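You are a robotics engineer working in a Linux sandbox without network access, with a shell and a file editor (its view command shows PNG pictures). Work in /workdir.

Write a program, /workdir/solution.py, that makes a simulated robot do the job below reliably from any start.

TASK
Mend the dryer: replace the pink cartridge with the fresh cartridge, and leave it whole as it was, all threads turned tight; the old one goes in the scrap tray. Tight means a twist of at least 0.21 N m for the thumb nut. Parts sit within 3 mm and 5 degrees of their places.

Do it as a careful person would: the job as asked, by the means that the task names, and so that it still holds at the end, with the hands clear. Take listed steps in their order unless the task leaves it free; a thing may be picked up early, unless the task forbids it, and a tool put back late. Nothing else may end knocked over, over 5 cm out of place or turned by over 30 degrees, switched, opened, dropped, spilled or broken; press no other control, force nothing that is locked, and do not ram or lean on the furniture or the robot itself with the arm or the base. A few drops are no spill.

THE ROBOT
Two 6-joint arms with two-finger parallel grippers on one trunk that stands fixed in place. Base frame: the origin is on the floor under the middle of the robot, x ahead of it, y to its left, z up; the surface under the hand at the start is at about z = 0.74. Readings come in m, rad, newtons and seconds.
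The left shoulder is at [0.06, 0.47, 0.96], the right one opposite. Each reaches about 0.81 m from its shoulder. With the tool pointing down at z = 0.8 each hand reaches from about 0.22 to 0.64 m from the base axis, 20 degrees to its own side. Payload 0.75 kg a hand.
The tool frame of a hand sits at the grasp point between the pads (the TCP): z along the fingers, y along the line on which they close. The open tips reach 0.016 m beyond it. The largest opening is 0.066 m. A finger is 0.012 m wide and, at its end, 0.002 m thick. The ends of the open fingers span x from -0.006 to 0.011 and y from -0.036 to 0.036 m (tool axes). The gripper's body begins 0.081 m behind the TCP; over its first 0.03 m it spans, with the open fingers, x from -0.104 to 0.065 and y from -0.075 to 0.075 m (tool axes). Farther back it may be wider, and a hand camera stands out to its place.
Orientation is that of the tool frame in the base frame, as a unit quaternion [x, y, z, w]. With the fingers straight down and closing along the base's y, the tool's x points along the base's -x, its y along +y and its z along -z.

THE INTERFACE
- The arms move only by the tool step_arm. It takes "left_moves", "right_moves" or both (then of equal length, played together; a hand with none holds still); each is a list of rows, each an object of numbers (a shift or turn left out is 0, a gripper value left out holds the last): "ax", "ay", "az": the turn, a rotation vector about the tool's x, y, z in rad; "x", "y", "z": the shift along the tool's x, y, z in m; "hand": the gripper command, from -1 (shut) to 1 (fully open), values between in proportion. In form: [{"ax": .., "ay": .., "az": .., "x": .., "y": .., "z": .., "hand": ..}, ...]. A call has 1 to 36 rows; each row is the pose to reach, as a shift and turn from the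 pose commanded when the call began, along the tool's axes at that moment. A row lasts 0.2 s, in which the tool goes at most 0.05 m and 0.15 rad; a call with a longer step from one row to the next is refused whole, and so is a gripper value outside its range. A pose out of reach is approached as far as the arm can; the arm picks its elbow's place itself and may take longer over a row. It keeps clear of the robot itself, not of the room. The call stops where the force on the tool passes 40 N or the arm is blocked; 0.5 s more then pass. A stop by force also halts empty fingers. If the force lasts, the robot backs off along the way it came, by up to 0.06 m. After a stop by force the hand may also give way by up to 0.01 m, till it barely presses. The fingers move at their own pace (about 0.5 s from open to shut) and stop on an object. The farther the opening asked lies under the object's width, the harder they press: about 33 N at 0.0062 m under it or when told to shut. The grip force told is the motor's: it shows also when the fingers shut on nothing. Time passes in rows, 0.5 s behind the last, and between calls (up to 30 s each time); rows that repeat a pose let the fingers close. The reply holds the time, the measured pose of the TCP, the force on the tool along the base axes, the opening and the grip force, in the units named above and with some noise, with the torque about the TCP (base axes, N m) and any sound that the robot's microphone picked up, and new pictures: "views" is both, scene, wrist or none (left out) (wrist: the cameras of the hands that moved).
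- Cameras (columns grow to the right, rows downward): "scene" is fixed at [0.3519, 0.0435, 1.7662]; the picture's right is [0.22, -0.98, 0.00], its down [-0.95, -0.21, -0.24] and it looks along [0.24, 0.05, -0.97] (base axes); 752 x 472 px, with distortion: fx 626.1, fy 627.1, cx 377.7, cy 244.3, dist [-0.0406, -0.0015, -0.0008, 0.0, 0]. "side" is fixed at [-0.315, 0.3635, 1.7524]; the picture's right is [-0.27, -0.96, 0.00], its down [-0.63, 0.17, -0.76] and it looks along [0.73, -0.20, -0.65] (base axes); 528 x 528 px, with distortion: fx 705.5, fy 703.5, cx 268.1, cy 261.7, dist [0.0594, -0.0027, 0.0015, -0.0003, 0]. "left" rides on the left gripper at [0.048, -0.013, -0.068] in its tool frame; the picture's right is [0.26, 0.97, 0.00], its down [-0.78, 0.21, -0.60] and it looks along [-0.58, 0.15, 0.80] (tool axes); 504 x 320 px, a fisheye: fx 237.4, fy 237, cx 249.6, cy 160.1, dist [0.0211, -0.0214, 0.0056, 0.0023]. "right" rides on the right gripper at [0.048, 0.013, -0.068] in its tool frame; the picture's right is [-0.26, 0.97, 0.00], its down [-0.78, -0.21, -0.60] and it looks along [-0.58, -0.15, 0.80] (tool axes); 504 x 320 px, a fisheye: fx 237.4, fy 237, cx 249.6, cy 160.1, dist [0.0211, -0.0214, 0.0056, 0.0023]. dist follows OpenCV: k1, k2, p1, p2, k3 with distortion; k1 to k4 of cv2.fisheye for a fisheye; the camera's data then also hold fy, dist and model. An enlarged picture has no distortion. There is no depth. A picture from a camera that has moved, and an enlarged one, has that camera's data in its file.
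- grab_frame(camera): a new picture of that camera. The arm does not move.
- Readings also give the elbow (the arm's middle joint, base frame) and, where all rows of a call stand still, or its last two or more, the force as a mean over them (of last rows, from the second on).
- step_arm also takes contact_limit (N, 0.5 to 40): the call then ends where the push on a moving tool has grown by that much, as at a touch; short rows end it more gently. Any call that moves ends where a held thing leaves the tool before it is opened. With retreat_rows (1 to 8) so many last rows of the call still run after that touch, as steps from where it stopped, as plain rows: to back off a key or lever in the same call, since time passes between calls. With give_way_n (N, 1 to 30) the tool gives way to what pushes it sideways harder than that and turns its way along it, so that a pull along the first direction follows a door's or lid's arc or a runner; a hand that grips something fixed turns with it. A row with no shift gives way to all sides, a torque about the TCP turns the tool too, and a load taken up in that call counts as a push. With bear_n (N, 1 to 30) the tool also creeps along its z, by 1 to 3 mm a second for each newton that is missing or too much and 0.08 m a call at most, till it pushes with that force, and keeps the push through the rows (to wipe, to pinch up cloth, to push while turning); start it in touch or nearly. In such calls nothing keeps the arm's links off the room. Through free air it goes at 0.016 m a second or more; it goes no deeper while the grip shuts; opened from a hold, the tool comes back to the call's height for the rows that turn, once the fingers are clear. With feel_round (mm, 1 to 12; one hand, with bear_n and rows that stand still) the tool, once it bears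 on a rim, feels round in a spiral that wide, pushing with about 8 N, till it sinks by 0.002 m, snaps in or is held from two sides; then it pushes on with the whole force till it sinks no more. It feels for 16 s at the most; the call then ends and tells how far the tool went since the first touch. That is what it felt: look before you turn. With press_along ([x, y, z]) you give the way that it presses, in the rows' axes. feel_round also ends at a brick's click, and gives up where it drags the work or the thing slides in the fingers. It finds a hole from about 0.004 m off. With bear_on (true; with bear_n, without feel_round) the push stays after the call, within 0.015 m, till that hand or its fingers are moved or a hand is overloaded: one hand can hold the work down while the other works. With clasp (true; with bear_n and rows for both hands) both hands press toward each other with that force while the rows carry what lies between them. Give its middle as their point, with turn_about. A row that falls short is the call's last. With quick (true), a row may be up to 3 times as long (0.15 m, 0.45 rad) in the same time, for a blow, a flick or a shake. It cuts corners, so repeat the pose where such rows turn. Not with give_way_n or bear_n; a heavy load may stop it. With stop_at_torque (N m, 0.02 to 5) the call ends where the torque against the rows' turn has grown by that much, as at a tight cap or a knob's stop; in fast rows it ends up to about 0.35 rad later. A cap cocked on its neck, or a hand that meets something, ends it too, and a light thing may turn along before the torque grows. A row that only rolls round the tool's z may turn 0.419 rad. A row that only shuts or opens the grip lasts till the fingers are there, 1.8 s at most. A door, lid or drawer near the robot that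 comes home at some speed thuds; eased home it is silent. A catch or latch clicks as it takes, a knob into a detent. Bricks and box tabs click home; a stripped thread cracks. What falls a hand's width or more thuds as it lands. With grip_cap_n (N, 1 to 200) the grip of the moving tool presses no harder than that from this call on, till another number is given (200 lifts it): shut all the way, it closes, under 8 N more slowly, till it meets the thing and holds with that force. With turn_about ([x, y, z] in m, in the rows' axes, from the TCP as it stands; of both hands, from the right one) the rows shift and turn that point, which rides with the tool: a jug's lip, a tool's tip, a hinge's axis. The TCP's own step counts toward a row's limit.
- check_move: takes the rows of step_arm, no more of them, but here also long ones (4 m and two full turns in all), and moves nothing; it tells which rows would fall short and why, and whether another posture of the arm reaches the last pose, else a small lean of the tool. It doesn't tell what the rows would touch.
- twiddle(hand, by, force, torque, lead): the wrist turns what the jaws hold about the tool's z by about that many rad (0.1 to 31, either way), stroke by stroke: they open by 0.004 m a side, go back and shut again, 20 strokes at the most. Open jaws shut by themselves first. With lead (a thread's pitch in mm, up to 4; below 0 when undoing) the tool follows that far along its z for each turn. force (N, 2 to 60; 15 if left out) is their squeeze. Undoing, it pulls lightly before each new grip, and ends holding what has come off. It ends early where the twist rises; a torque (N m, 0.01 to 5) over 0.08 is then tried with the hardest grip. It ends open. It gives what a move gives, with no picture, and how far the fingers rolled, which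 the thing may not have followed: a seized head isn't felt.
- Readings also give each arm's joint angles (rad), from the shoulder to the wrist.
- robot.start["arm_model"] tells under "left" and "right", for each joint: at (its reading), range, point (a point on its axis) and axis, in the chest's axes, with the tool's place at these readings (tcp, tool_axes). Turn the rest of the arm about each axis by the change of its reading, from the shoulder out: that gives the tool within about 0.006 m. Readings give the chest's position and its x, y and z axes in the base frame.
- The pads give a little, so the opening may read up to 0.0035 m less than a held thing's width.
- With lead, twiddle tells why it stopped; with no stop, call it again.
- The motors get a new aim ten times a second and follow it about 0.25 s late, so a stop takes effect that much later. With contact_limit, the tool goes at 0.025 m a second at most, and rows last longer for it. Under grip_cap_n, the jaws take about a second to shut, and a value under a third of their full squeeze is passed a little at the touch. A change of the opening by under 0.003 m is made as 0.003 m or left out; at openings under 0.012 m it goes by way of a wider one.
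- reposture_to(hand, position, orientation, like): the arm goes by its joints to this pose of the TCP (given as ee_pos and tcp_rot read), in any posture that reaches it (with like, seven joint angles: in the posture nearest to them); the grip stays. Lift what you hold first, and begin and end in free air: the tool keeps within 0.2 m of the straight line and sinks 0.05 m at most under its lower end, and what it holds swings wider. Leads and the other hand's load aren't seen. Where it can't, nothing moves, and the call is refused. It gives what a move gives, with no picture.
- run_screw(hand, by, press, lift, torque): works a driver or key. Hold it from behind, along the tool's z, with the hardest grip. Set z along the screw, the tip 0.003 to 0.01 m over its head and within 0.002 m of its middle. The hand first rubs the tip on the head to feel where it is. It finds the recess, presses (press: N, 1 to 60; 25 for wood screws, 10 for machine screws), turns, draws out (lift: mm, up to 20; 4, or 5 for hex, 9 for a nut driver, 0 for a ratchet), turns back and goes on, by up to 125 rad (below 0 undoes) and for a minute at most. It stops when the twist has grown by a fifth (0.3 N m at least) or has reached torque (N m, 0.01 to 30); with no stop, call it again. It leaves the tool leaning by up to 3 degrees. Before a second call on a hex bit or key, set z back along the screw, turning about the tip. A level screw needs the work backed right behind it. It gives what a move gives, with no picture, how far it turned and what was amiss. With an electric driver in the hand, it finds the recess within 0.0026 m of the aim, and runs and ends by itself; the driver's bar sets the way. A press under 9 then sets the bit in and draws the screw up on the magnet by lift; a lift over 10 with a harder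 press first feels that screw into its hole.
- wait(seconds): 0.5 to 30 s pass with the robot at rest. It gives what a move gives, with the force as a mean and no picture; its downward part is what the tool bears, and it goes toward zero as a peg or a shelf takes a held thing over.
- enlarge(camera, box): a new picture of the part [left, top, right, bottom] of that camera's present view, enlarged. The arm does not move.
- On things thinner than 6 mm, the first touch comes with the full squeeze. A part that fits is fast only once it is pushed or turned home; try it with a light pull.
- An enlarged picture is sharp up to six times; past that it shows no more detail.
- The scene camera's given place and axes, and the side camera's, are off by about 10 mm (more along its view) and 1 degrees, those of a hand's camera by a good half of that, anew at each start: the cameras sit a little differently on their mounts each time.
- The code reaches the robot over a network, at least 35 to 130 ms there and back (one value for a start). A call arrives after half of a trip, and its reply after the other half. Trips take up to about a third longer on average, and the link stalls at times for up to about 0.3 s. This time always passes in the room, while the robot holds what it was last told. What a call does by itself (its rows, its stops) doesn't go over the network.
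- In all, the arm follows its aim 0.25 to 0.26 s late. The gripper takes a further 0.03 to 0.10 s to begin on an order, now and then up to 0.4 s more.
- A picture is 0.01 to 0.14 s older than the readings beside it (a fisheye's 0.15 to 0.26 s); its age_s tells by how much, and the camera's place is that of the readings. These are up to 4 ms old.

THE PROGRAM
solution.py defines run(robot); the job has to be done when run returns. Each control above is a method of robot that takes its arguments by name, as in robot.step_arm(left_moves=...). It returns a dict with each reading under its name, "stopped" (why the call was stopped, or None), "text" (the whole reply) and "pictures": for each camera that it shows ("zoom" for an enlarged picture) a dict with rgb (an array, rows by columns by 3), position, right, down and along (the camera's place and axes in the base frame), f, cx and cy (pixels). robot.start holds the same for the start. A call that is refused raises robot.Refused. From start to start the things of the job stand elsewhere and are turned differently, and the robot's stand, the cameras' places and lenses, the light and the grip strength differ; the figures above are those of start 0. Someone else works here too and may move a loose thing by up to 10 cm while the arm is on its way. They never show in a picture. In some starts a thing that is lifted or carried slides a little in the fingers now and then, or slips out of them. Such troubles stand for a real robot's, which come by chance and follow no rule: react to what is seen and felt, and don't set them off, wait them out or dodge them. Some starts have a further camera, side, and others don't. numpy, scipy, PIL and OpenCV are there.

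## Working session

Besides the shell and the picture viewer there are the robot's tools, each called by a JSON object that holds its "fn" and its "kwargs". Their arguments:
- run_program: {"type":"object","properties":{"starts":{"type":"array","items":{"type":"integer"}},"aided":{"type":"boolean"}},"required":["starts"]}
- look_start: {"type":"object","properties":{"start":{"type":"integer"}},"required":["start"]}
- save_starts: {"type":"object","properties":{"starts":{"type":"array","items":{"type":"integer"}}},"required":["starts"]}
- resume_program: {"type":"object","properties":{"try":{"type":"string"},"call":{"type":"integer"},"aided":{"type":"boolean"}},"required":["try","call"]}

Start 0 reads:
clock: 0.0
left_ee_pos: [0.4345, 0.3988, 1.0638]
left_tcp_rot: [0.0, 1.0, 0.003, -0.01]
left_ft_force: [-0.5, -0.2, 0.9]
left_ft_torque: [-0.02, 0.0, 0.04]
left_finger_gap: 0.066
left_gripper_force: 0.1
left_joint angles: [0.19, 0.087, 0.0, 1.45, -0.002, 1.625, 0.187]
left_elbow: [0.1441, 0.4541, 1.2541]
right_ee_pos: [0.2819, -0.0605, 1.0912]
right_tcp_rot: [-0.004, 1.0, -0.009, -0.005]
right_ft_force: [-0.6, 0.9, -0.1]
right_ft_torque: [0.03, -0.02, 0.02]
right_finger_gap: 0.066
right_gripper_force: 0.0
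right_joint angles: [1.073, 0.442, 0.0, 0.84, 0.002, 1.88, 1.065]
right_elbow: [0.147, -0.3098, 1.206]
chest position: [0.0001, 0.0001, 0.9601]
chest axes: [[1.0, 0.0004, 0.0], [-0.0004, 1.0, 0.0], [0.0, 0.0, 1.0]]
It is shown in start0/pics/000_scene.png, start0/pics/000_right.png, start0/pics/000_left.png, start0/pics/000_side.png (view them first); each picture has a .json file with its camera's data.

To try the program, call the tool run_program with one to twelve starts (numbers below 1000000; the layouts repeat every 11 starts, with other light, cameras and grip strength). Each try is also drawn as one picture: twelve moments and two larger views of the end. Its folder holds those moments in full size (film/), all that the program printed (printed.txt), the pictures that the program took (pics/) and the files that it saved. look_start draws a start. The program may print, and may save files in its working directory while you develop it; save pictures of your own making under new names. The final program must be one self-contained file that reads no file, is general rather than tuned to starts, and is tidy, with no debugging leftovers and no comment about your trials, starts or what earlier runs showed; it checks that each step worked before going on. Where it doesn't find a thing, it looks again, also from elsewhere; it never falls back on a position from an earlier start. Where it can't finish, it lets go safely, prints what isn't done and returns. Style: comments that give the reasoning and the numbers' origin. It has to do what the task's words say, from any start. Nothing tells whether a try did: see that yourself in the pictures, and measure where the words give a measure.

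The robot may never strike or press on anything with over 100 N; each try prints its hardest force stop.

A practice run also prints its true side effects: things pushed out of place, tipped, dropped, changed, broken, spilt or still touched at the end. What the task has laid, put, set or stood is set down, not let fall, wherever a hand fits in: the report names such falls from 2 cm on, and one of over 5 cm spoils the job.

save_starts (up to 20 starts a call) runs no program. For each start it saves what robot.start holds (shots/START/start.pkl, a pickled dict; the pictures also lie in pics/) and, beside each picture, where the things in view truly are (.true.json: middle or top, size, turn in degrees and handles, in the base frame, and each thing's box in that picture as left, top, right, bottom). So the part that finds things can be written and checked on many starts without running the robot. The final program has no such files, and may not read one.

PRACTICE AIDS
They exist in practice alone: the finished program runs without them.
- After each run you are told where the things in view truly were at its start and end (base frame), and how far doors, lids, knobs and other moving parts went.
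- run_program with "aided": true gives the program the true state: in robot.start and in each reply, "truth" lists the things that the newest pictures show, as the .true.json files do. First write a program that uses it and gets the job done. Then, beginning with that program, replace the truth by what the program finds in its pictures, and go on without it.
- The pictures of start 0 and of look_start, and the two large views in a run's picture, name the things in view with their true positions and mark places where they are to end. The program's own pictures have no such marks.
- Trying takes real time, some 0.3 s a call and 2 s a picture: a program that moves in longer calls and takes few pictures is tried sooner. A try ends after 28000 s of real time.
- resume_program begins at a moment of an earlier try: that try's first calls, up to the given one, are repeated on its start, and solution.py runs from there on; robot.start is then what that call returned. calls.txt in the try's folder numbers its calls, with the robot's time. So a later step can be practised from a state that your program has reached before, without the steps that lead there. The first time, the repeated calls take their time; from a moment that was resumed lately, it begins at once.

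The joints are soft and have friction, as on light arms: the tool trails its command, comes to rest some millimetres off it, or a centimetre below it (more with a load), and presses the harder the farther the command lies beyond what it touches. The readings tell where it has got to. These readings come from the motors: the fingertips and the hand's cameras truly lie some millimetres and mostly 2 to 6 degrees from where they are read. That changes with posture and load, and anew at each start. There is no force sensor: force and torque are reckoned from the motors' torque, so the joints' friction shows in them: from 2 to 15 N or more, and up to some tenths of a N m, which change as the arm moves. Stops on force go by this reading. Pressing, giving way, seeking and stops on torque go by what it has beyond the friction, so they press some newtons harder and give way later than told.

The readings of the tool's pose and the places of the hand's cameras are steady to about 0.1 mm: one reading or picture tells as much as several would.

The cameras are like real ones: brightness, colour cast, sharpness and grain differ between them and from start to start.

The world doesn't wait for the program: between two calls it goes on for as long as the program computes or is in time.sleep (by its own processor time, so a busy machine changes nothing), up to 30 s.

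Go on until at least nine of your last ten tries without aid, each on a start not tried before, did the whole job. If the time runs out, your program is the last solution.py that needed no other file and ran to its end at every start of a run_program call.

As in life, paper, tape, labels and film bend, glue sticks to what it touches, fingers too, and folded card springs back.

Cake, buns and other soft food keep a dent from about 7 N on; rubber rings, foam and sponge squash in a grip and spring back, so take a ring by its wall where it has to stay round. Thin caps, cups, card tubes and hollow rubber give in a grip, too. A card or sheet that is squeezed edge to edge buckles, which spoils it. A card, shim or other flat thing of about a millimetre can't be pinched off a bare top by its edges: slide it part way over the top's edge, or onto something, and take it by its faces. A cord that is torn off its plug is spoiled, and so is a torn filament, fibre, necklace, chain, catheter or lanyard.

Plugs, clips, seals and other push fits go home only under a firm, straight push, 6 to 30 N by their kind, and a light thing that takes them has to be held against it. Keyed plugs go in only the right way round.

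```bash
cd /workdir; ls -laR . | head -50; cat start0/pics/*.json; nproc; free -g; python3 -c "import cv2, scipy, numpy; print(cv2.__version__, scipy.__version__, numpy.__version__)"
```

```text
.:
total 16
drwxr-xr-x  4 agent agent 4096 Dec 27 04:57 .
drwxr-xr-x 22 root  root  4096 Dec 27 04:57 ..
drwxr-xr-x  2 agent agent 4096 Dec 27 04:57 pics
drwxr-xr-x  3 agent agent 4096 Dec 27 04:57 start0

./pics:
total 8
drwxr-xr-x 2 agent agent 4096 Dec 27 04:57 .
drwxr-xr-x 4 agent agent 4096 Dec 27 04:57 ..

./start0:
total 12
drwxr-xr-x 3 agent agent 4096 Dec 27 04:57 .
drwxr-xr-x 4 agent agent 4096 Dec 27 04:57 ..
drwxr-xr-x 2 agent agent 4096 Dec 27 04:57 pics

./start0/pics:
total 1324
drwxr-xr-x 2 agent agent   4096 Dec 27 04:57 .
drwxr-xr-x 3 agent agent   4096 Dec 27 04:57 ..
-rw-r--r-- 1 agent agent    271 Jan  1  1970 000_left.json
-rw-r--r-- 1 agent agent 240239 Jan  1  1970 000_left.png
-rw-r--r-- 1 agent agent    274 Jan  1  1970 000_right.json
-rw-r--r-- 1 agent agent 185001 Jan  1  1970 000_right.png
-rw-r--r-- 1 agent agent    274 Jan  1  1970 000_scene.json
-rw-r--r-- 1 agent agent 530993 Jan  1  1970 000_scene.png
-rw-r--r-- 1 agent agent    277 Jan  1  1970 000_side.json
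-rw-r--r-- 1 agent agent 368366 Jan  1  1970 000_side.png
{"position": [0.3879, 0.3862, 1.1322], "right": [-0.2538, 0.9672, 0.0108], "down": [0.7872, 0.2, 0.5833], "along": [0.5621, 0.1565, -0.8121], "f": 237.4, "cx": 249.6, "cy": 160.1, "fy": 237.0, "dist": [0.0211, -0.0214, 0.0056, 0.0023], "model": "fisheye", "age_s": 0.183}{"position": [0.2341, -0.0466, 1.1593], "right": [0.249, 0.9684, -0.0185], "down": [0.7832, -0.19, 0.5919], "along": [0.5697, -0.1619, -0.8057], "f": 237.4, "cx": 249.6, "cy": 160.1, "fy": 237.0, "dist": [0.0211, -0.0214, 0.0056, 0.0023], "model": "fisheye", "age_s": 0.193}{"position": [0.3519, 0.0435, 1.7662], "right": [0.2191, -0.9757, 0.0], "down": [-0.9466, -0.2125, -0.2424], "along": [0.2365, 0.0531, -0.9702], "f": 626.1, "cx": 377.7, "cy": 244.3, "fy": 627.1, "dist": [-0.0406, -0.0015, -0.0008, 0.0, 0], "model": "radial", "age_s": 0.05}{"position": [-0.315, 0.3635, 1.7524], "right": [-0.2685, -0.9633, 0.0], "down": [-0.627, 0.1747, -0.7592], "along": [0.7313, -0.2038, -0.6509], "f": 705.5, "cx": 268.1, "cy": 261.7, "fy": 703.5, "dist": [0.0594, -0.0027, 0.0015, -0.0003, 0], "model": "radial", "age_s": 0.037}2
               total        used        free      shared  buff/cache   available
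Mem:               3           0           3           0           0           3
Swap:              0           0           0
4.12.0 1.16.1 2.3.5
```

View /workdir/start0/pics/000_scene.png

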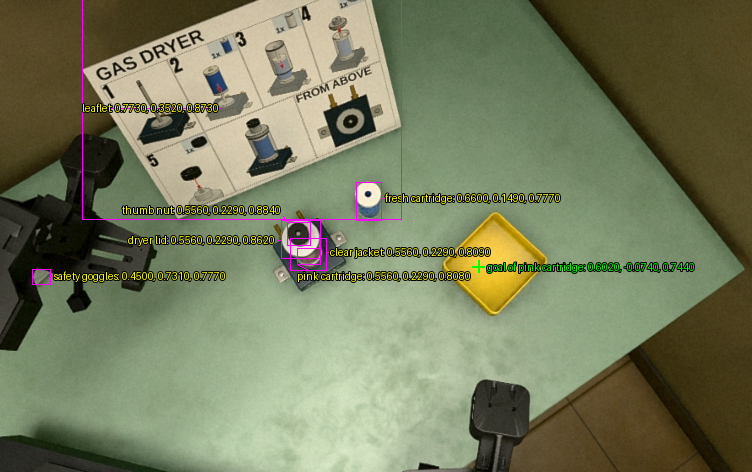

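View /workdir/start0/pics/000_right.png

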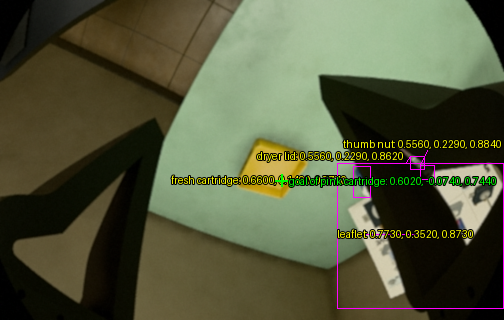

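View /workdir/start0/pics/000_left.png

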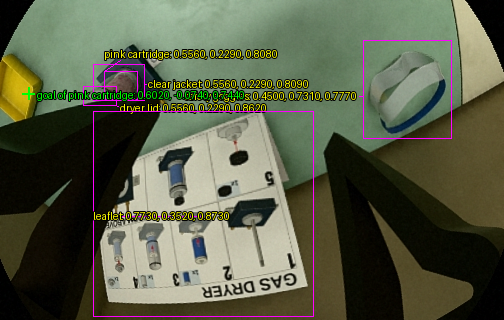

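View /workdir/start0/pics/000_side.png

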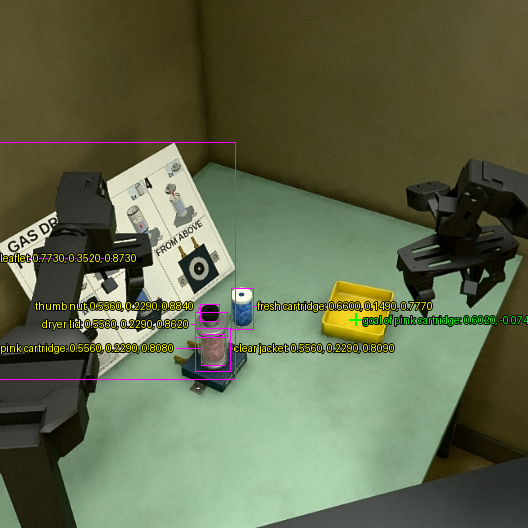

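{"fn": "save_starts", "kwargs": {"starts": [0,1,2,3,4,5,6,7,8,9,10,11,12,13,14,15,16,17,18,19]}}

```text
shots/0: start.pkl, pics/000_scene.true.json, pics/000_right.true.json, pics/000_left.true.json, pics/000_side.true.json
shots/1: start.pkl, pics/000_scene.true.json, pics/000_right.true.json, pics/000_left.true.json, pics/000_side.true.json
shots/2: start.pkl, pics/000_scene.true.json, pics/000_right.true.json, pics/000_left.true.json, pics/000_side.true.json
shots/3: start.pkl, pics/000_scene.true.json, pics/000_right.true.json, pics/000_left.true.json, pics/000_side.true.json
shots/4: start.pkl, pics/000_scene.true.json, pics/000_right.true.json, pics/000_left.true.json, pics/000_side.true.json
shots/5: start.pkl, pics/000_scene.true.json, pics/000_right.true.json, pics/000_left.true.json, pics/000_side.true.json
shots/6: start.pkl, pics/000_scene.true.json, pics/000_right.true.json, pics/000_left.true.json, pics/000_side.true.json
shots/7: start.pkl, pics/000_scene.true.json, pics/000_right.true.json, pics/000_left.true.json, pics/000_side.true.json
shots/8: start.pkl, pics/000_scene.true.json, pics/000_right.true.json, pics/000_left.true.json, pics/000_side.true.json
shots/9: start.pkl, pics/000_scene.true.json, pics/000_right.true.json, pics/000_left.true.json, pics/000_side.true.json
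shots/10: start.pkl, pics/000_scene.true.json, pics/000_right.true.json, pics/000_left.true.json, pics/000_side.true.json
shots/11: start.pkl, pics/000_scene.true.json, pics/000_right.true.json, pics/000_left.true.json, pics/000_side.true.json
shots/12: start.pkl, pics/000_scene.true.json, pics/000_right.true.json, pics/000_left.true.json, pics/000_side.true.json
shots/13: start.pkl, pics/000_scene.true.json, pics/000_right.true.json, pics/000_left.true.json, pics/000_side.true.json
shots/14: start.pkl, pics/000_scene.true.json, pics/000_right.true.json, pics/000_left.true.json, pics/000_side.true.json
shots/15: start.pkl, pics/000_scene.true.json, pics/000_right.true.json, pics/000_left.true.json, pics/000_side.true.json
shots/16: start.pkl, pics/000_scene.true.json, pics/000_right.true.json, pics/000_left.true.json, pics/000_side.true.json
shots/17: start.pkl, pics/000_scene.true.json, pics/000_right.true.json, pics/000_left.true.json, pics/000_side.true.json
shots/18: start.pkl, pics/000_scene.true.json, pics/000_right.true.json, pics/000_left.true.json, pics/000_side.true.json
shots/19: start.pkl, pics/000_scene.true.json, pics/000_right.true.json, pics/000_left.true.json, pics/000_side.true.json
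```

```bash
cd /workdir; ls shots/0 shots/0/pics; cat shots/0/pics/000_scene.true.json; echo; python3 -c "
import pickle
d=pickle.load(open('shots/0/start.pkl','rb'))
for k,v in d.items():
    if k=='pictures':
        for c,p in v.items():
            print(c,{kk:(vv if kk!='rgb' else vv.shape) for kk,vv in p.items()})
    else: print(k,repr(v))
"
```

```text
shots/0:
pics
start.pkl

shots/0/pics:
000_left.json
000_left.png
000_left.true.json
000_right.json
000_right.png
000_right.true.json
000_scene.json
000_scene.png
000_scene.true.json
000_side.json
000_side.png
000_side.true.json
{"time_s": 0.0, "things": [{"name": "fresh cartridge", "centre": [0.66, 0.149, 0.777], "size": [0.04, 0.038, 0.075], "yaw": 43.0, "tilt": 0, "foot_top_z": [0.74, 0.815], "box": [356, 182, 381, 220]}, {"name": "clear jacket", "centre": [0.556, 0.229, 0.809], "size": [0.056, 0.055, 0.09], "yaw": -45.0, "tilt": 0, "foot_top_z": [0.764, 0.854], "box": [290, 238, 326, 270]}, {"name": "dryer lid", "centre": [0.556, 0.229, 0.862], "size": [0.058, 0.058, 0.028], "yaw": -45.0, "tilt": 0, "foot_top_z": [0.848, 0.876], "box": [281, 220, 320, 258]}, {"name": "thumb nut", "centre": [0.556, 0.229, 0.884], "size": [0.032, 0.032, 0.016], "yaw": -45.0, "tilt": 0, "foot_top_z": [0.876, 0.892], "box": [287, 222, 310, 245]}, {"name": "pink cartridge", "centre": [0.556, 0.229, 0.808], "size": [0.04, 0.038, 0.075], "yaw": -45.0, "tilt": 0, "foot_top_z": [0.771, 0.846], "box": [297, 248, 320, 264]}, {"name": "gel tray", "top": [0.602, -0.074, 0.744], "size": [0.124, 0.114], "yaw": -33.0}, {"name": "leaflet", "centre": [0.773, 0.352, 0.873], "size": [0.42, 0.193, 0.265], "yaw": -54.0, "tilt": 0, "foot_top_z": [0.74, 1.005], "box": [82, -5, 401, 219]}, {"name": "safety goggles", "centre": [0.45, 0.731, 0.777], "size":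 [0.164, 0.159, 0.076], "yaw": -30.0, "tilt": 1, "foot_top_z": [0.739, 0.816], "box": [32, 269, 50, 284]}]}
stopped None
text 'clock: 0.0\nleft_ee_pos: [0.4345, 0.3988, 1.0638]\nleft_tcp_rot: [0.0, 1.0, 0.003, -0.01]\nleft_ft_force: [-0.5, -0.2, 0.9]\nleft_ft_torque: [-0.02, 0.0, 0.04]\nleft_finger_gap: 0.066\nleft_gripper_force: 0.1\nleft_joint angles: [0.19, 0.087, 0.0, 1.45, -0.002, 1.625, 0.187]\nleft_elbow: [0.1441, 0.4541, 1.2541]\nright_ee_pos: [0.2819, -0.0605, 1.0912]\nright_tcp_rot: [-0.004, 1.0, -0.009, -0.005]\nright_ft_force: [-0.6, 0.9, -0.1]\nright_ft_torque: [0.03, -0.02, 0.02]\nright_finger_gap: 0.066\nright_gripper_force: 0.0\nright_joint angles: [1.073, 0.442, 0.0, 0.84, 0.002, 1.88, 1.065]\nright_elbow: [0.147, -0.3098, 1.206]\nchest position: [0.0001, 0.0001, 0.9601]\nchest axes: [[1.0, 0.0004, 0.0], [-0.0004, 1.0, 0.0], [0.0, 0.0, 1.0]]'
clock 0.0
left_ee_pos [0.4345, 0.3988, 1.0638]
left_tcp_rot [0.0, 1.0, 0.003, -0.01]
left_ft_force [-0.5, -0.2, 0.9]
left_ft_torque [-0.02, 0.0, 0.04]
left_finger_gap 0.066
left_gripper_force 0.1
left_joint angles [0.19, 0.087, 0.0, 1.45, -0.002, 1.625, 0.187]
left_elbow [0.1441, 0.4541, 1.2541]
right_ee_pos [0.2819, -0.0605, 1.0912]
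right_tcp_rot [-0.004, 1.0, -0.009, -0.005]
right_ft_force [-0.6, 0.9, -0.1]
right_ft_torque [0.03, -0.02, 0.02]
right_finger_gap 0.066
right_gripper_force 0.0
right_joint angles [1.073, 0.442, 0.0, 0.84, 0.002, 1.88, 1.065]
right_elbow [0.147, -0.3098, 1.206]
chest position [0.0001, 0.0001, 0.9601]
chest axes [[1.0, 0.0004, 0.0], [-0.0004, 1.0, 0.0], [0.0, 0.0, 1.0]]
scene {'position': array([0.3519, 0.0435, 1.7662]), 'right': array([ 0.2191, -0.9757,  0.    ]), 'down': array([-0.9466, -0.2125, -0.2424]), 'along': array([ 0.2365,  0.0531, -0.9702]), 'f': 626.1, 'cx': 377.7, 'cy': 244.3, 'fy': 627.1, 'dist': array([-0.0406, -0.0015, -0.0008,  0.    ,  0.    ]), 'model': 'radial', 'age_s': 0.05, 'rgb': (472, 752, 3)}
right {'position': array([ 0.2341, -0.0466,  1.1593]), 'right': array([ 0.249 ,  0.9684, -0.0185]), 'down': array([ 0.7832, -0.19  ,  0.5919]), 'along': array([ 0.5697, -0.1619, -0.8057]), 'f': 237.4, 'cx': 249.6, 'cy': 160.1, 'fy': 237.0, 'dist': array([ 0.0211, -0.0214,  0.0056,  0.0023]), 'model': 'fisheye', 'age_s': 0.193, 'rgb': (320, 504, 3)}
left {'position': array([0.3879, 0.3862, 1.1322]), 'right': array([-0.2538,  0.9672,  0.0108]), 'down': array([0.7872, 0.2   , 0.5833]), 'along': array([ 0.5621,  0.1565, -0.8121]), 'f': 237.4, 'cx': 249.6, 'cy': 160.1, 'fy': 237.0, 'dist': array([ 0.0211, -0.0214,  0.0056,  0.0023]), 'model': 'fisheye', 'age_s': 0.183, 'rgb': (320, 504, 3)}
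side {'position': array([-0.315 ,  0.3635,  1.7524]), 'right': array([-0.2685, -0.9633,  0.    ]), 'down': array([-0.627 ,  0.1747, -0.7592]), 'along': array([ 0.7313, -0.2038, -0.6509]), 'f': 705.5, 'cx': 268.1, 'cy': 261.7, 'fy': 703.5, 'dist': array([ 0.0594, -0.0027,  0.0015, -0.0003,  0.    ]), 'model': 'radial', 'age_s': 0.037, 'rgb': (528, 528, 3)}
arm_model {'left': {'at': [0.18937, 0.08814, 0.0, 1.44967, -0.00105, 1.62473, 0.18745], 'range': [[-3.05433, 3.05433], [-1.81514, 1.22173], [0.0, 0.0], [0.03491, 3.10669], [-3.05433, 3.05433], [-1.8326, 2.19911], [-3.05433, 3.05433]], 'point': [[0.06, 0.47, -0.048], [0.06, 0.47, 0.0], [0.06, 0.47, 0.0], [0.1442, 0.4539, 0.2936], [0.3405, 0.4162, 0.3002], [0.4387, 0.3974, 0.3035], [0.4365, 0.3979, 0.1988]], 'axis': [[0.0, 0.0, -1.0], [0.1883, 0.9821, 0.0], [0.0, 0.0, 0.0], [0.1883, 0.9821, 0.0], [-0.9816, 0.1882, -0.0331], [0.1883, 0.9821, 0.001], [0.0203, -0.005, 0.9998]], 'slides': [False, False, False, False, False, False, False], 'tcp': [0.4347, 0.3984, 0.1038], 'tool_axes': [[-0.9998, 0.0011, 0.0195], [0.0012, 1.0, 0.0049], [-0.0195, 0.005, -0.9998]]}, 'right': {'at': [1.07303, 0.44227, 0.0, 0.84003, 0.00209, 1.88059, 1.06465], 'range': [[-3.05433, 3.05433], [-1.81514, 1.22173], [0.0, 0.0], [0.03491, 3.10669], [-3.05433, 3.05433], [-1.8326, 2.19911], [-3.05433, 3.05433]], 'point': [[0.06, -0.47, -0.0481], [0.06, -0.47, 0.0], [0.06, -0.47, 0.0], [0.147, -0.3099, 0.2456], [0.2386, -0.1414, 0.3025], [0.2843, -0.0572, 0.331], [0.2831, -0.059, 0.2263]], 'axis': [[0.0, 0.0, 1.0], [-0.8786, 0.4775, 0.0], [0.0, 0.0, 0.0], [-0.8786, 0.4775, 0.0], [0.4577, 0.8423, 0.2845], [-0.8789, 0.4769, 0.0021], [-0.012, -0.0178, -0.9998]], 'slides': [False, False, False, False, False, False, False], 'tcp': [0.282, -0.0607, 0.1313], 'tool_axes':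 [[-0.9999, -0.0082, 0.0113], [-0.0084, 0.9998, -0.0177], [-0.0112, -0.0178, -0.9998]]}}
```

```bash
cd /workdir; python3 -c "
import pickle,json,glob
import numpy as np
for s in range(20):
    d=pickle.load(open(f'shots/{s}/start.pkl','rb'))
    th={}
    for f in glob.glob(f'shots/{s}/pics/*.true.json'):
        for t in json.load(open(f))['things']: th[t['name']]=t
    print('---',s,[k for k in d if k in('scene','side','left','right')],'L',d['left_ee_pos'],'R',d['right_ee_pos'], 'cam',d['scene']['position'],d['scene']['along'],d['scene']['f'],d['scene']['rgb'].shape, d['chest position'])
    for n,t in th.items():
        print('   ',n,t.get('centre',t.get('top')),t['size'],t['yaw'],t.get('foot_top_z'))
"
python3 -c "
from PIL import Image
for k in range(2):
    W=Image.new('RGB',(752*2,472*3))
    for i in range(6):
        s=k*6+i
        W.paste(Image.open(f'/workdir/shots/{s}/pics/000_scene.png'),((i%2)*752,(i//2)*472))
    W.save(f'/workdir/pics/mos{k}.png')
"
```

```text
Traceback (most recent call last):
  File "<string>", line 9, in <module>
    print('---',s,[k for k in d if k in('scene','side','left','right')],'L',d['left_ee_pos'],'R',d['right_ee_pos'], 'cam',d['scene']['position'],d['scene']['along'],d['scene']['f'],d['scene']['rgb'].shape, d['chest position'])
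                                                                                                                          ~^^^^^^^^^
KeyError: 'scene'
```

View /workdir/pics/mos0.png

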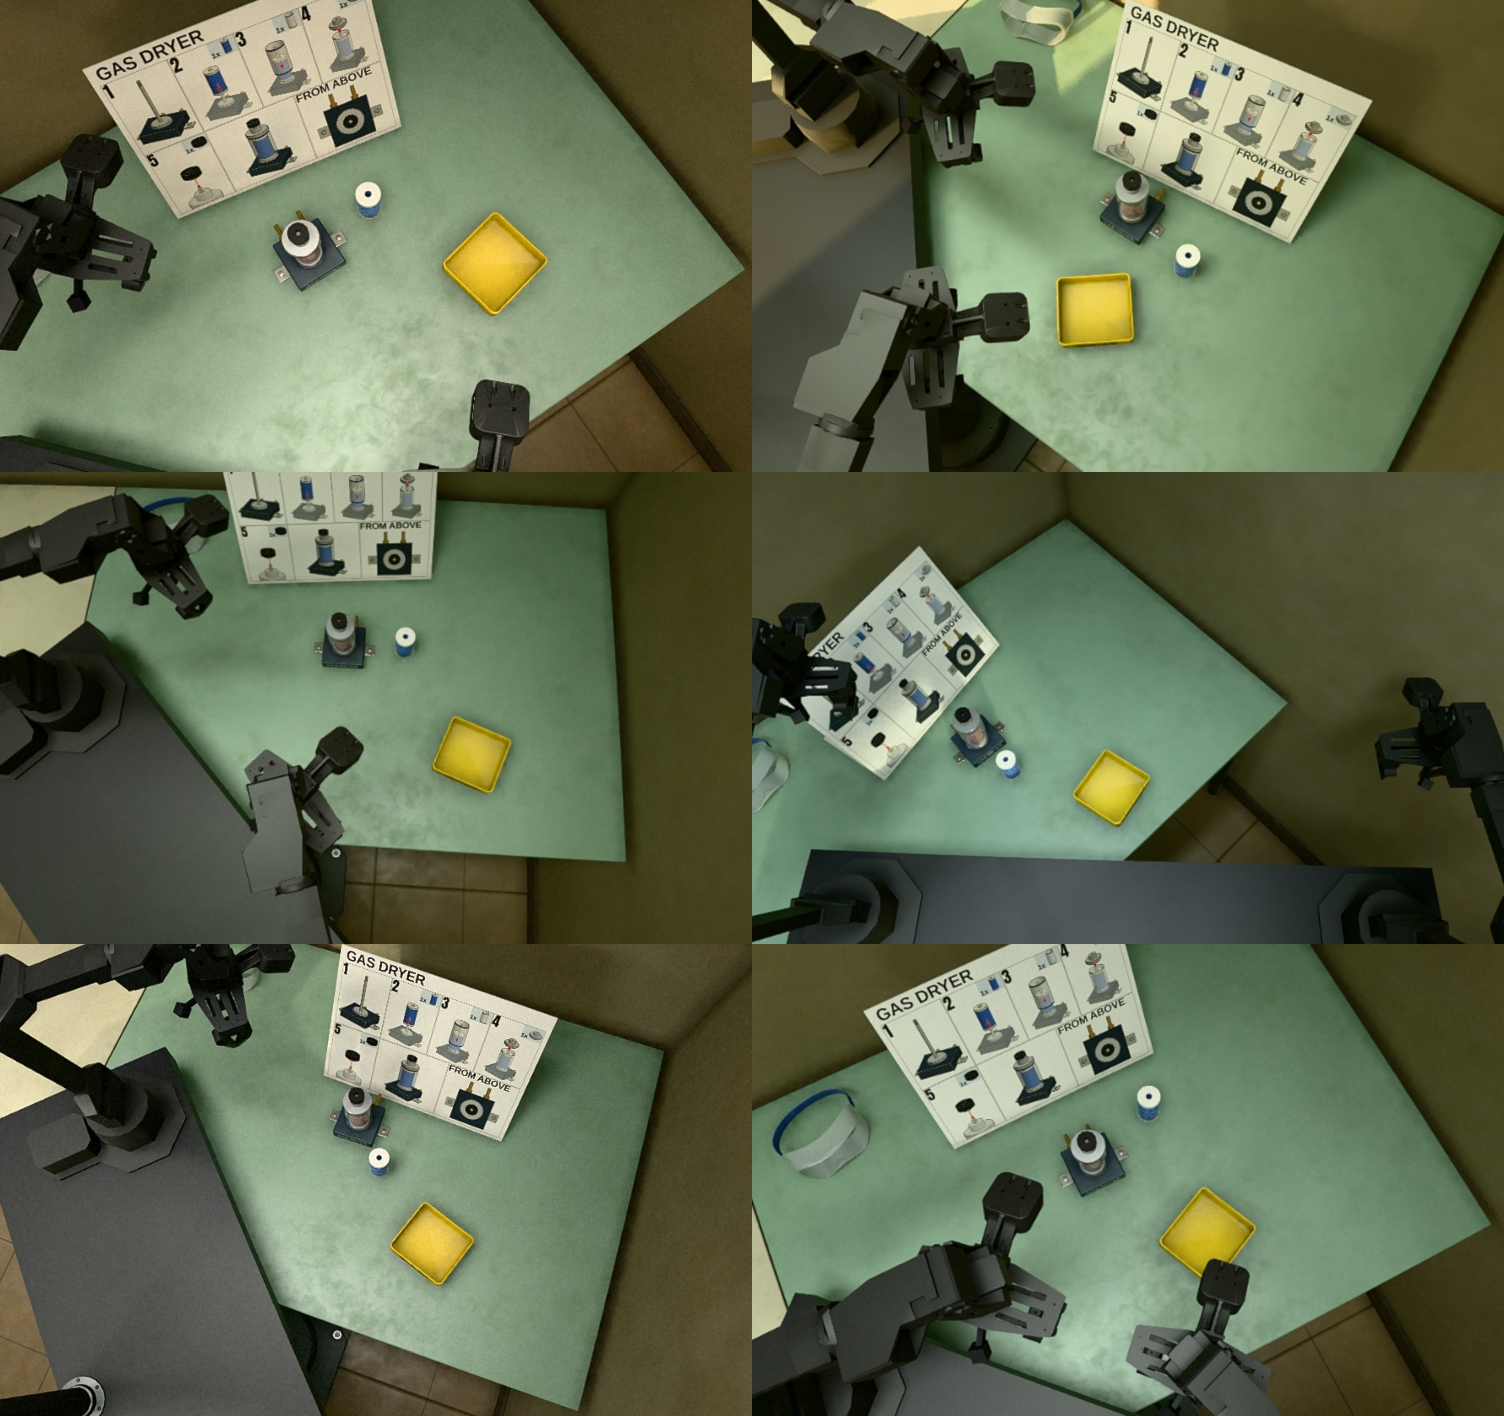

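View /workdir/pics/mos1.png

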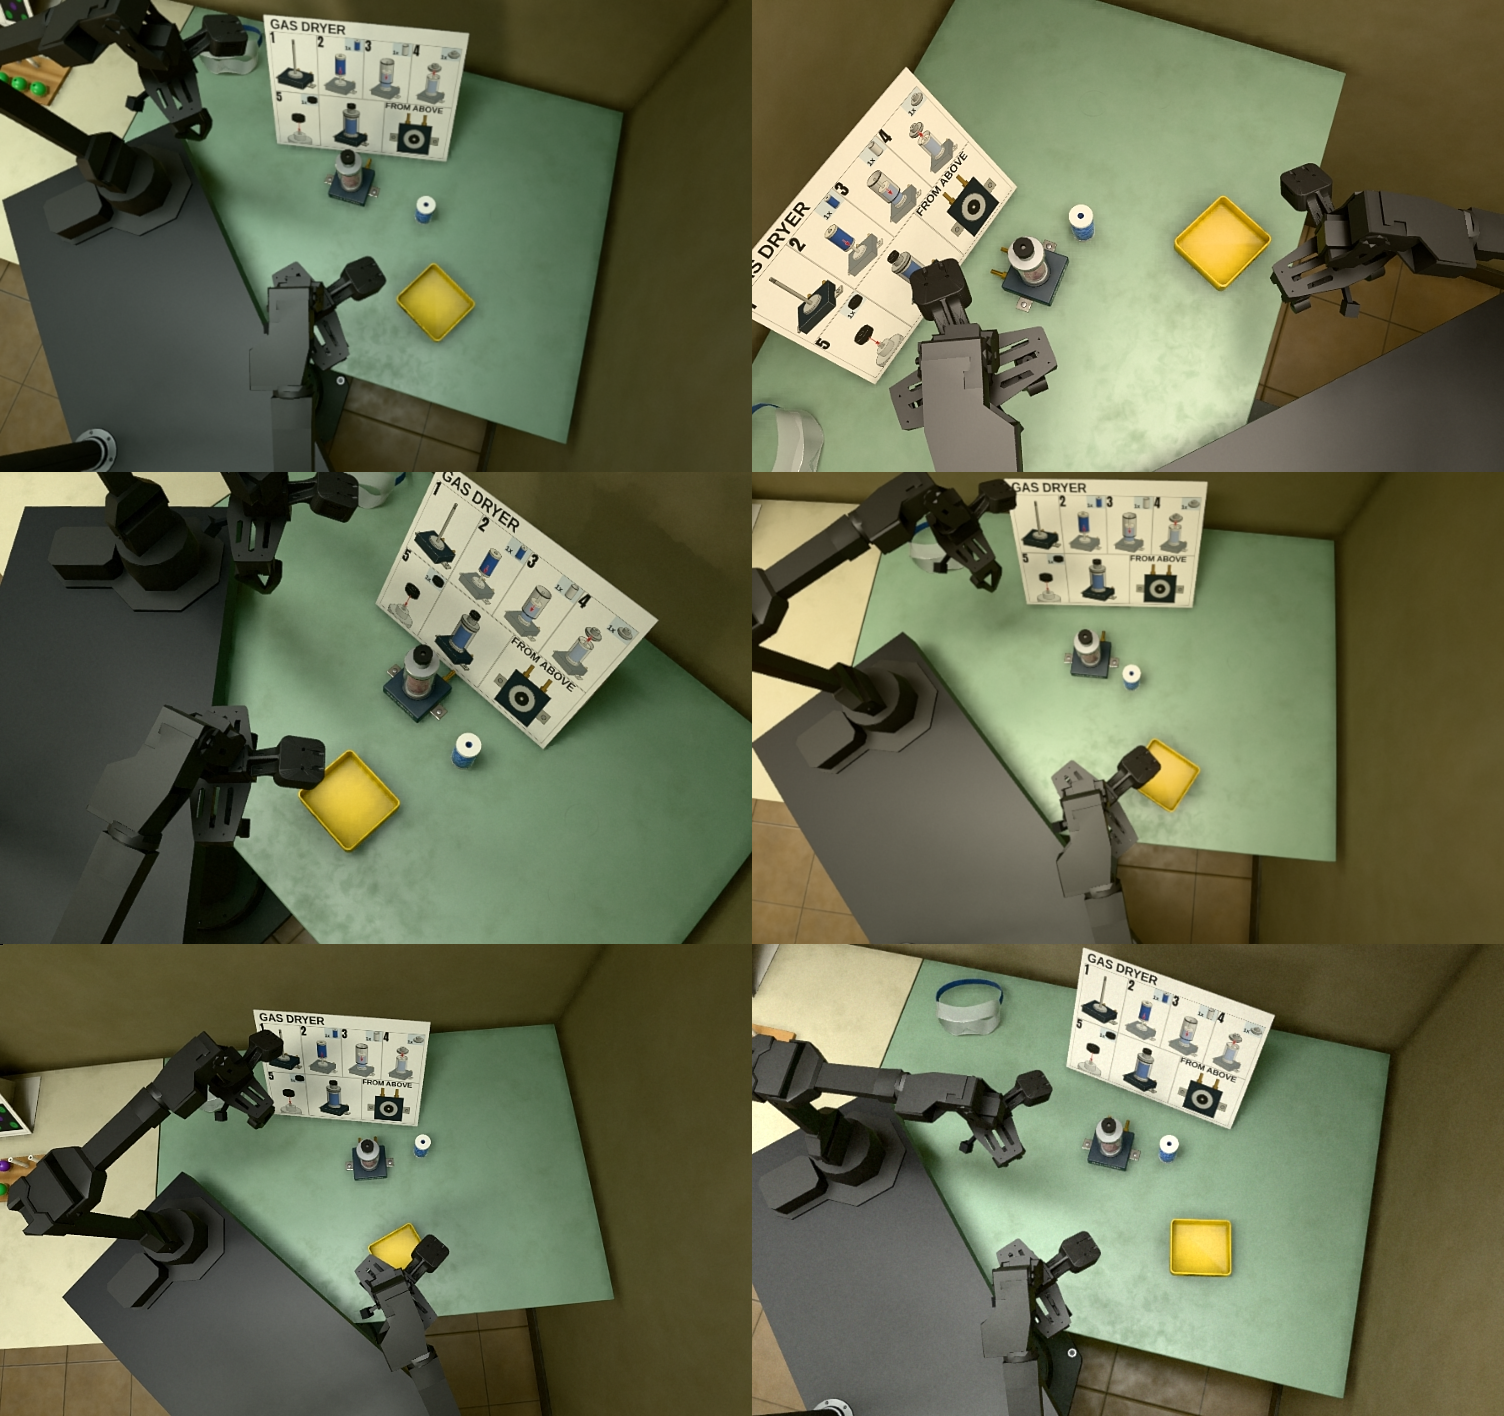

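```bash
cd /workdir; python3 -c "
import pickle,json,glob
import numpy as np
np.set_printoptions(precision=3,suppress=True)
for s in range(20):
    d=pickle.load(open(f'shots/{s}/start.pkl','rb'))
    P=d['pictures']
    th={}
    for f in glob.glob(f'shots/{s}/pics/*.true.json'):
        for t in json.load(open(f))['things']: th[t['name']]=t
    print('---',s,list(P),'L',d['left_ee_pos'],'R',d['right_ee_pos'], 'cam',P['scene']['position'],P['scene']['along'],P['scene']['f'], d['chest position'])
    print('   ',' | '.join(f\"{n[:7]} {t.get('centre',t.get('top'))} {t['yaw']}\" for n,t in th.items() if n not in ('clear jacket','dryer lid','pink cartridge')))
    if s<3: print([ (n,t['size']) for n,t in th.items()])
"

```

```text
--- 0 ['scene', 'right', 'left', 'side'] L [0.4345, 0.3988, 1.0638] R [0.2819, -0.0605, 1.0912] cam [0.352 0.043 1.766] [ 0.236  0.053 -0.97 ] 626.1 [0.0001, 0.0001, 0.9601]
    fresh c [0.66, 0.149, 0.777] 43.0 | thumb n [0.556, 0.229, 0.884] -45.0 | gel tra [0.602, -0.074, 0.744] -33.0 | leaflet [0.773, 0.352, 0.873] -54.0 | safety  [0.45, 0.731, 0.777] -30.0
[('fresh cartridge', [0.04, 0.038, 0.075]), ('clear jacket', [0.056, 0.055, 0.09]), ('dryer lid', [0.058, 0.058, 0.028]), ('thumb nut', [0.032, 0.032, 0.016]), ('pink cartridge', [0.04, 0.038, 0.075]), ('gel tray', [0.124, 0.114]), ('leaflet', [0.42, 0.193, 0.265]), ('safety goggles', [0.164, 0.159, 0.076])]
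--- 1 ['scene', 'right', 'left', 'side'] L [0.3267, 0.2613, 1.0404] R [0.2866, -0.0316, 1.038] cam [ 0.485 -0.187  1.732] [ 0.058  0.329 -0.942] 561.5 [-0.0, -0.0001, 0.96]
    fresh c [0.631, 0.107, 0.777] 78.0 | thumb n [0.556, 0.228, 0.884] -45.0 | gel tra [0.458, 0.056, 0.744] -7.0 | scrap t [0.458, 0.056, 0.757] -7.0 | leaflet [0.728, 0.323, 0.873] -39.0
[('fresh cartridge', [0.04, 0.038, 0.075]), ('clear jacket', [0.056, 0.055, 0.09]), ('dryer lid', [0.058, 0.058, 0.028]), ('thumb nut', [0.032, 0.032, 0.016]), ('pink cartridge', [0.04, 0.038, 0.075]), ('gel tray', [0.124, 0.114]), ('scrap tray', [0.13, 0.12, 0.035]), ('leaflet', [0.42, 0.193, 0.265])]
--- 2 ['scene', 'right', 'left', 'side'] L [0.3594, 0.3406, 1.085] R [0.2867, -0.0254, 1.0379] cam [ 0.341 -0.134  1.786] [ 0.171  0.19  -0.967] 503.0 [-0.0001, -0.0001, 0.96]
    fresh c [0.654, 0.139, 0.777] -158.0 | thumb n [0.556, 0.228, 0.884] -45.0 | gel tra [0.596, -0.128, 0.744] -65.0 | scrap t [0.596, -0.128, 0.757] -65.0 | leaflet [0.716, 0.435, 0.873] -40.0
[('fresh cartridge', [0.04, 0.038, 0.075]), ('clear jacket', [0.056, 0.055, 0.09]), ('dryer lid', [0.058, 0.058, 0.028]), ('thumb nut', [0.032, 0.032, 0.016]), ('pink cartridge', [0.04, 0.038, 0.075]), ('gel tray', [0.124, 0.114]), ('scrap tray', [0.13, 0.12, 0.035]), ('leaflet', [0.42, 0.193, 0.265])]
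--- 3 ['scene', 'right', 'left', 'side'] L [0.3256, 0.4545, 1.145] R [0.2981, -0.47, 1.0352] cam [-0.017  0.003  1.849] [ 0.431  0.012 -0.902] 533.1 [-0.0003, -0.0001, 0.96]
    fresh c [0.384, 0.252, 0.777] -173.0 | thumb n [0.45, 0.334, 0.884] -45.0 | gel tra [0.346, 0.027, 0.744] -31.0 | leaflet [0.581, 0.511, 0.873] -30.0
--- 4 ['scene', 'right', 'left', 'side'] L [0.3242, 0.3783, 1.1466] R [0.3948, -0.4713, 1.034] cam [ 0.344 -0.125  1.866] [ 0.11   0.229 -0.967] 556.3 [0.0001, -0.0001, 0.9599]
    fresh c [0.48, 0.187, 0.777] -4.0 | thumb n [0.486, 0.299, 0.884] -45.0 | gel tra [0.504, -0.008, 0.744] -64.0
--- 5 ['scene', 'right', 'left', 'side'] L [0.2895, 0.2053, 1.1267] R [0.2872, -0.0187, 1.0376] cam [0.293 0.057 1.773] [ 0.23   0.077 -0.97 ] 582.8 [0.0002, 0.0, 0.96]
    fresh c [0.69, 0.166, 0.777] -118.0 | thumb n [0.556, 0.228, 0.884] -45.0 | gel tra [0.496, -0.007, 0.744] 160.0 | scrap t [0.496, -0.007, 0.757] 160.0
--- 6 ['scene', 'right', 'left', 'side'] L [0.2667, 0.3238, 1.1683] R [0.2871, -0.0141, 1.0371] cam [ 0.342 -0.139  1.738] [ 0.134  0.253 -0.958] 451.1 [0.0, -0.0001, 0.9599]
    fresh c [0.598, 0.15, 0.777] -13.0 | thumb n [0.486, 0.299, 0.884] -45.0 | gel tra [0.518, -0.041, 0.744] -74.0 | scrap t [0.518, -0.041, 0.757] -74.0
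--- 7 ['scene', 'right', 'left', 'side'] L [0.3234, 0.3893, 1.1155] R [0.2874, -0.0145, 1.0376] cam [0.19  0.294 1.806] [ 0.306 -0.143 -0.941] 626.1 [-0.0, 0.0001, 0.96]
    fresh c [0.597, 0.191, 0.777] -87.0 | thumb n [0.556, 0.299, 0.884] -45.0 | gel tra [0.467, -0.019, 0.744] -71.0 | scrap t [0.467, -0.019, 0.757] -71.0
--- 8 ['scene', 'right', 'left', 'side'] L [0.3141, 0.2775, 1.1075] R [0.2868, -0.0114, 1.037] cam [ 0.441 -0.174  1.716] [-0.001  0.371 -0.928] 579.5 [-0.0001, -0.0001, 0.9599]
    fresh c [0.6, 0.137, 0.777] 135.0 | thumb n [0.521, 0.264, 0.884] -45.0 | gel tra [0.404, 0.055, 0.744] -47.0 | scrap t [0.404, 0.055, 0.757] -47.0
--- 9 ['scene', 'right', 'left', 'side'] L [0.3849, 0.4434, 1.0701] R [0.2869, -0.0168, 1.0375] cam [ 0.323 -0.076  1.774] [ 0.147  0.172 -0.974] 444.3 [-0.0001, -0.0001, 0.96]
    fresh c [0.525, 0.191, 0.777] 134.0 | thumb n [0.486, 0.299, 0.884] -45.0 | gel tra [0.437, -0.027, 0.744] -74.0 | scrap t [0.437, -0.027, 0.757] -74.0 | leaflet [0.673, 0.457, 0.873] -41.0 | safety  [0.38, 0.801, 0.777] -30.0
--- 10 ['scene', 'right', 'left', 'side'] L [0.3768, 0.4293, 1.0975] R [0.2873, -0.0038, 1.0377] cam [0.29  0.013 1.805] [ 0.184  0.156 -0.97 ] 405.8 [0.0, -0.0, 0.96]
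    fresh c [0.641, 0.179, 0.777] 68.0 | thumb n [0.521, 0.264, 0.884] -45.0 | gel tra [0.381, 0.04, 0.744] -20.0 | scrap t [0.381, 0.04, 0.757] -20.0 | leaflet [0.653, 0.459, 0.873] -56.0 | safety  [0.415, 0.766, 0.777] -30.0
--- 11 ['scene', 'right', 'left', 'side'] L [0.3481, 0.2324, 1.0836] R [0.2825, -0.0577, 1.0944] cam [ 0.346 -0.233  2.09 ] [ 0.151  0.245 -0.958] 626.1 [-0.0001, -0.0001, 0.9602]
    fresh c [0.66, 0.149, 0.777] 43.0 | thumb n [0.556, 0.228, 0.884] -45.0 | gel tra [0.602, -0.074, 0.744] -33.0
--- 12 ['scene', 'right', 'left', 'side'] L [0.2794, 0.2181, 1.1243] R [0.2853, -0.0413, 1.038] cam [ 0.137 -0.007  1.716] [ 0.433  0.134 -0.891] 626.1 [0.0, -0.0002, 0.9602]
    fresh c [0.631, 0.107, 0.777] 78.0 | thumb n [0.556, 0.228, 0.884] -45.0 | gel tra [0.458, 0.056, 0.744] -7.0 | scrap t [0.458, 0.056, 0.757] -7.0
--- 13 ['scene', 'right', 'left', 'side'] L [0.3417, 0.2417, 1.0864] R [0.2873, -0.0152, 1.038] cam [ 0.342 -0.157  1.795] [ 0.171  0.206 -0.964] 509.7 [-0.0, 0.0001, 0.9599]
    fresh c [0.654, 0.139, 0.777] -158.0 | thumb n [0.556, 0.228, 0.884] -45.0 | gel tra [0.596, -0.128, 0.744] -65.0 | scrap t [0.596, -0.128, 0.757] -65.0
--- 14 ['scene', 'right', 'left', 'side'] L [0.271, 0.4191, 1.113] R [0.2867, 0.0088, 1.0378] cam [ 0.438 -0.169  2.1  ] [-0.016  0.26  -0.966] 626.1 [0.0001, 0.0001, 0.9599]
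    fresh c [0.384, 0.252, 0.777] -173.0 | thumb n [0.45, 0.335, 0.884] -45.0 | gel tra [0.346, 0.027, 0.744] -31.0 | scrap t [0.346, 0.027, 0.757] -31.0 | leaflet [0.581, 0.511, 0.873] -30.0
--- 15 ['scene', 'right', 'left', 'side'] L [0.3814, 0.4642, 1.0862] R [0.2877, 0.0132, 1.0403] cam [ 0.483 -0.184  1.695] [-0.008  0.377 -0.926] 480.8 [0.0002, -0.0, 0.9598]
    fresh c [0.48, 0.187, 0.777] -4.0 | thumb n [0.486, 0.299, 0.884] -45.0 | gel tra [0.504, -0.008, 0.744] -64.0 | scrap t [0.504, -0.008, 0.757] -64.0 | leaflet [0.674, 0.347, 0.873] -48.0 | safety  [0.38, 0.801, 0.777] -30.0
--- 16 ['scene', 'right', 'left', 'side'] L [0.4106, 0.3588, 1.0815] R [0.287, -0.0225, 1.0375] cam [ 0.254 -0.088  1.736] [ 0.225  0.221 -0.949] 513.7 [-0.0001, 0.0, 0.9601]
    fresh c [0.69, 0.167, 0.777] -118.0 | thumb n [0.556, 0.229, 0.884] -45.0 | gel tra [0.496, -0.007, 0.744] 160.0 | scrap t [0.496, -0.007, 0.757] 160.0 | leaflet [0.722, 0.409, 0.873] -44.0
--- 17 ['scene', 'right', 'left', 'side'] L [0.3077, 0.2848, 1.1449] R [0.2865, -0.0235, 1.0373] cam [ 0.395 -0.215  1.724] [ 0.084  0.344 -0.935] 438.6 [0.0001, -0.0001, 0.9602]
    fresh c [0.598, 0.151, 0.777] -13.0 | thumb n [0.486, 0.299, 0.884] -45.0 | gel tra [0.518, -0.041, 0.744] -74.0 | scrap t [0.518, -0.041, 0.757] -74.0
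--- 18 ['scene', 'right', 'left', 'side'] L [0.3065, 0.2854, 1.098] R [0.2868, 0.0138, 1.0371] cam [ 0.268 -0.099  1.8  ] [ 0.186  0.245 -0.952] 478.4 [-0.0001, -0.0, 0.9599]
    fresh c [0.597, 0.191, 0.777] -87.0 | thumb n [0.556, 0.299, 0.884] -45.0 | gel tra [0.467, -0.019, 0.744] -71.0 | scrap t [0.467, -0.019, 0.757] -71.0
--- 19 ['scene', 'right', 'left', 'side'] L [0.2716, 0.229, 1.1577] R [0.2874, 0.0059, 1.0374] cam [ 0.417 -0.101  1.741] [ 0.049  0.255 -0.966] 531.4 [0.0002, -0.0, 0.9599]
    fresh c [0.6, 0.138, 0.777] 135.0 | thumb n [0.521, 0.264, 0.884] -45.0 | gel tra [0.404, 0.055, 0.744] -47.0 | scrap t [0.404, 0.055, 0.757] -47.0
```

```bash
cd /workdir; mkdir -p dev; cat > solution.py <<'EOF'
import numpy as np, os, pickle, time
from scipy.spatial.transform import Rotation as Rot

def run(robot):
    print(os.getcwd(), os.listdir('.'))
    print([m for m in dir(robot) if not m.startswith('_')])
    s = robot.start
    print({k: v for k, v in s.items() if k not in ('pictures', 'arm_model', 'text')})
    r = robot.enlarge(camera='scene', box=[80, 0, 405, 222])
    print(r['text']); print({k: (v if k != 'rgb' else v.shape) for k, v in r['pictures']['zoom'].items()})
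    r = robot.enlarge(camera='scene', box=[265, 175, 390, 300])
    print({k: (v if k != 'rgb' else v.shape) for k, v in r['pictures']['zoom'].items()})
    r = robot.enlarge(camera='side', box=[170, 285, 280, 395])
    print({k: (v if k != 'rgb' else v.shape) for k, v in r['pictures']['zoom'].items()})
    rows = [dict(x=-0.1*i/10, y=-0.17*i/10, z=0.11*i/10) for i in range(1, 11)]
    r = robot.step_arm(left_moves=rows, views='both')
    print(r['text']); print(r.keys()); print(r.get('truth'))
    r = robot.enlarge(camera='left', box=[130, 20, 370, 200])
    print({k: (v if k != 'rgb' else v.shape) for k, v in r['pictures']['zoom'].items()})
    r = robot.enlarge(camera='left', box=[0, 0, 504, 320])
    print({k: (v if k != 'rgb' else v.shape) for k, v in r['pictures']['zoom'].items()})
    r = robot.step_arm(left_moves=[dict(hand=-1)], views='wrist')
    print(r['text'])
    print(robot.check_move(left_moves=[dict(z=-0.1)]))
EOF
```

```text
(no output)
```

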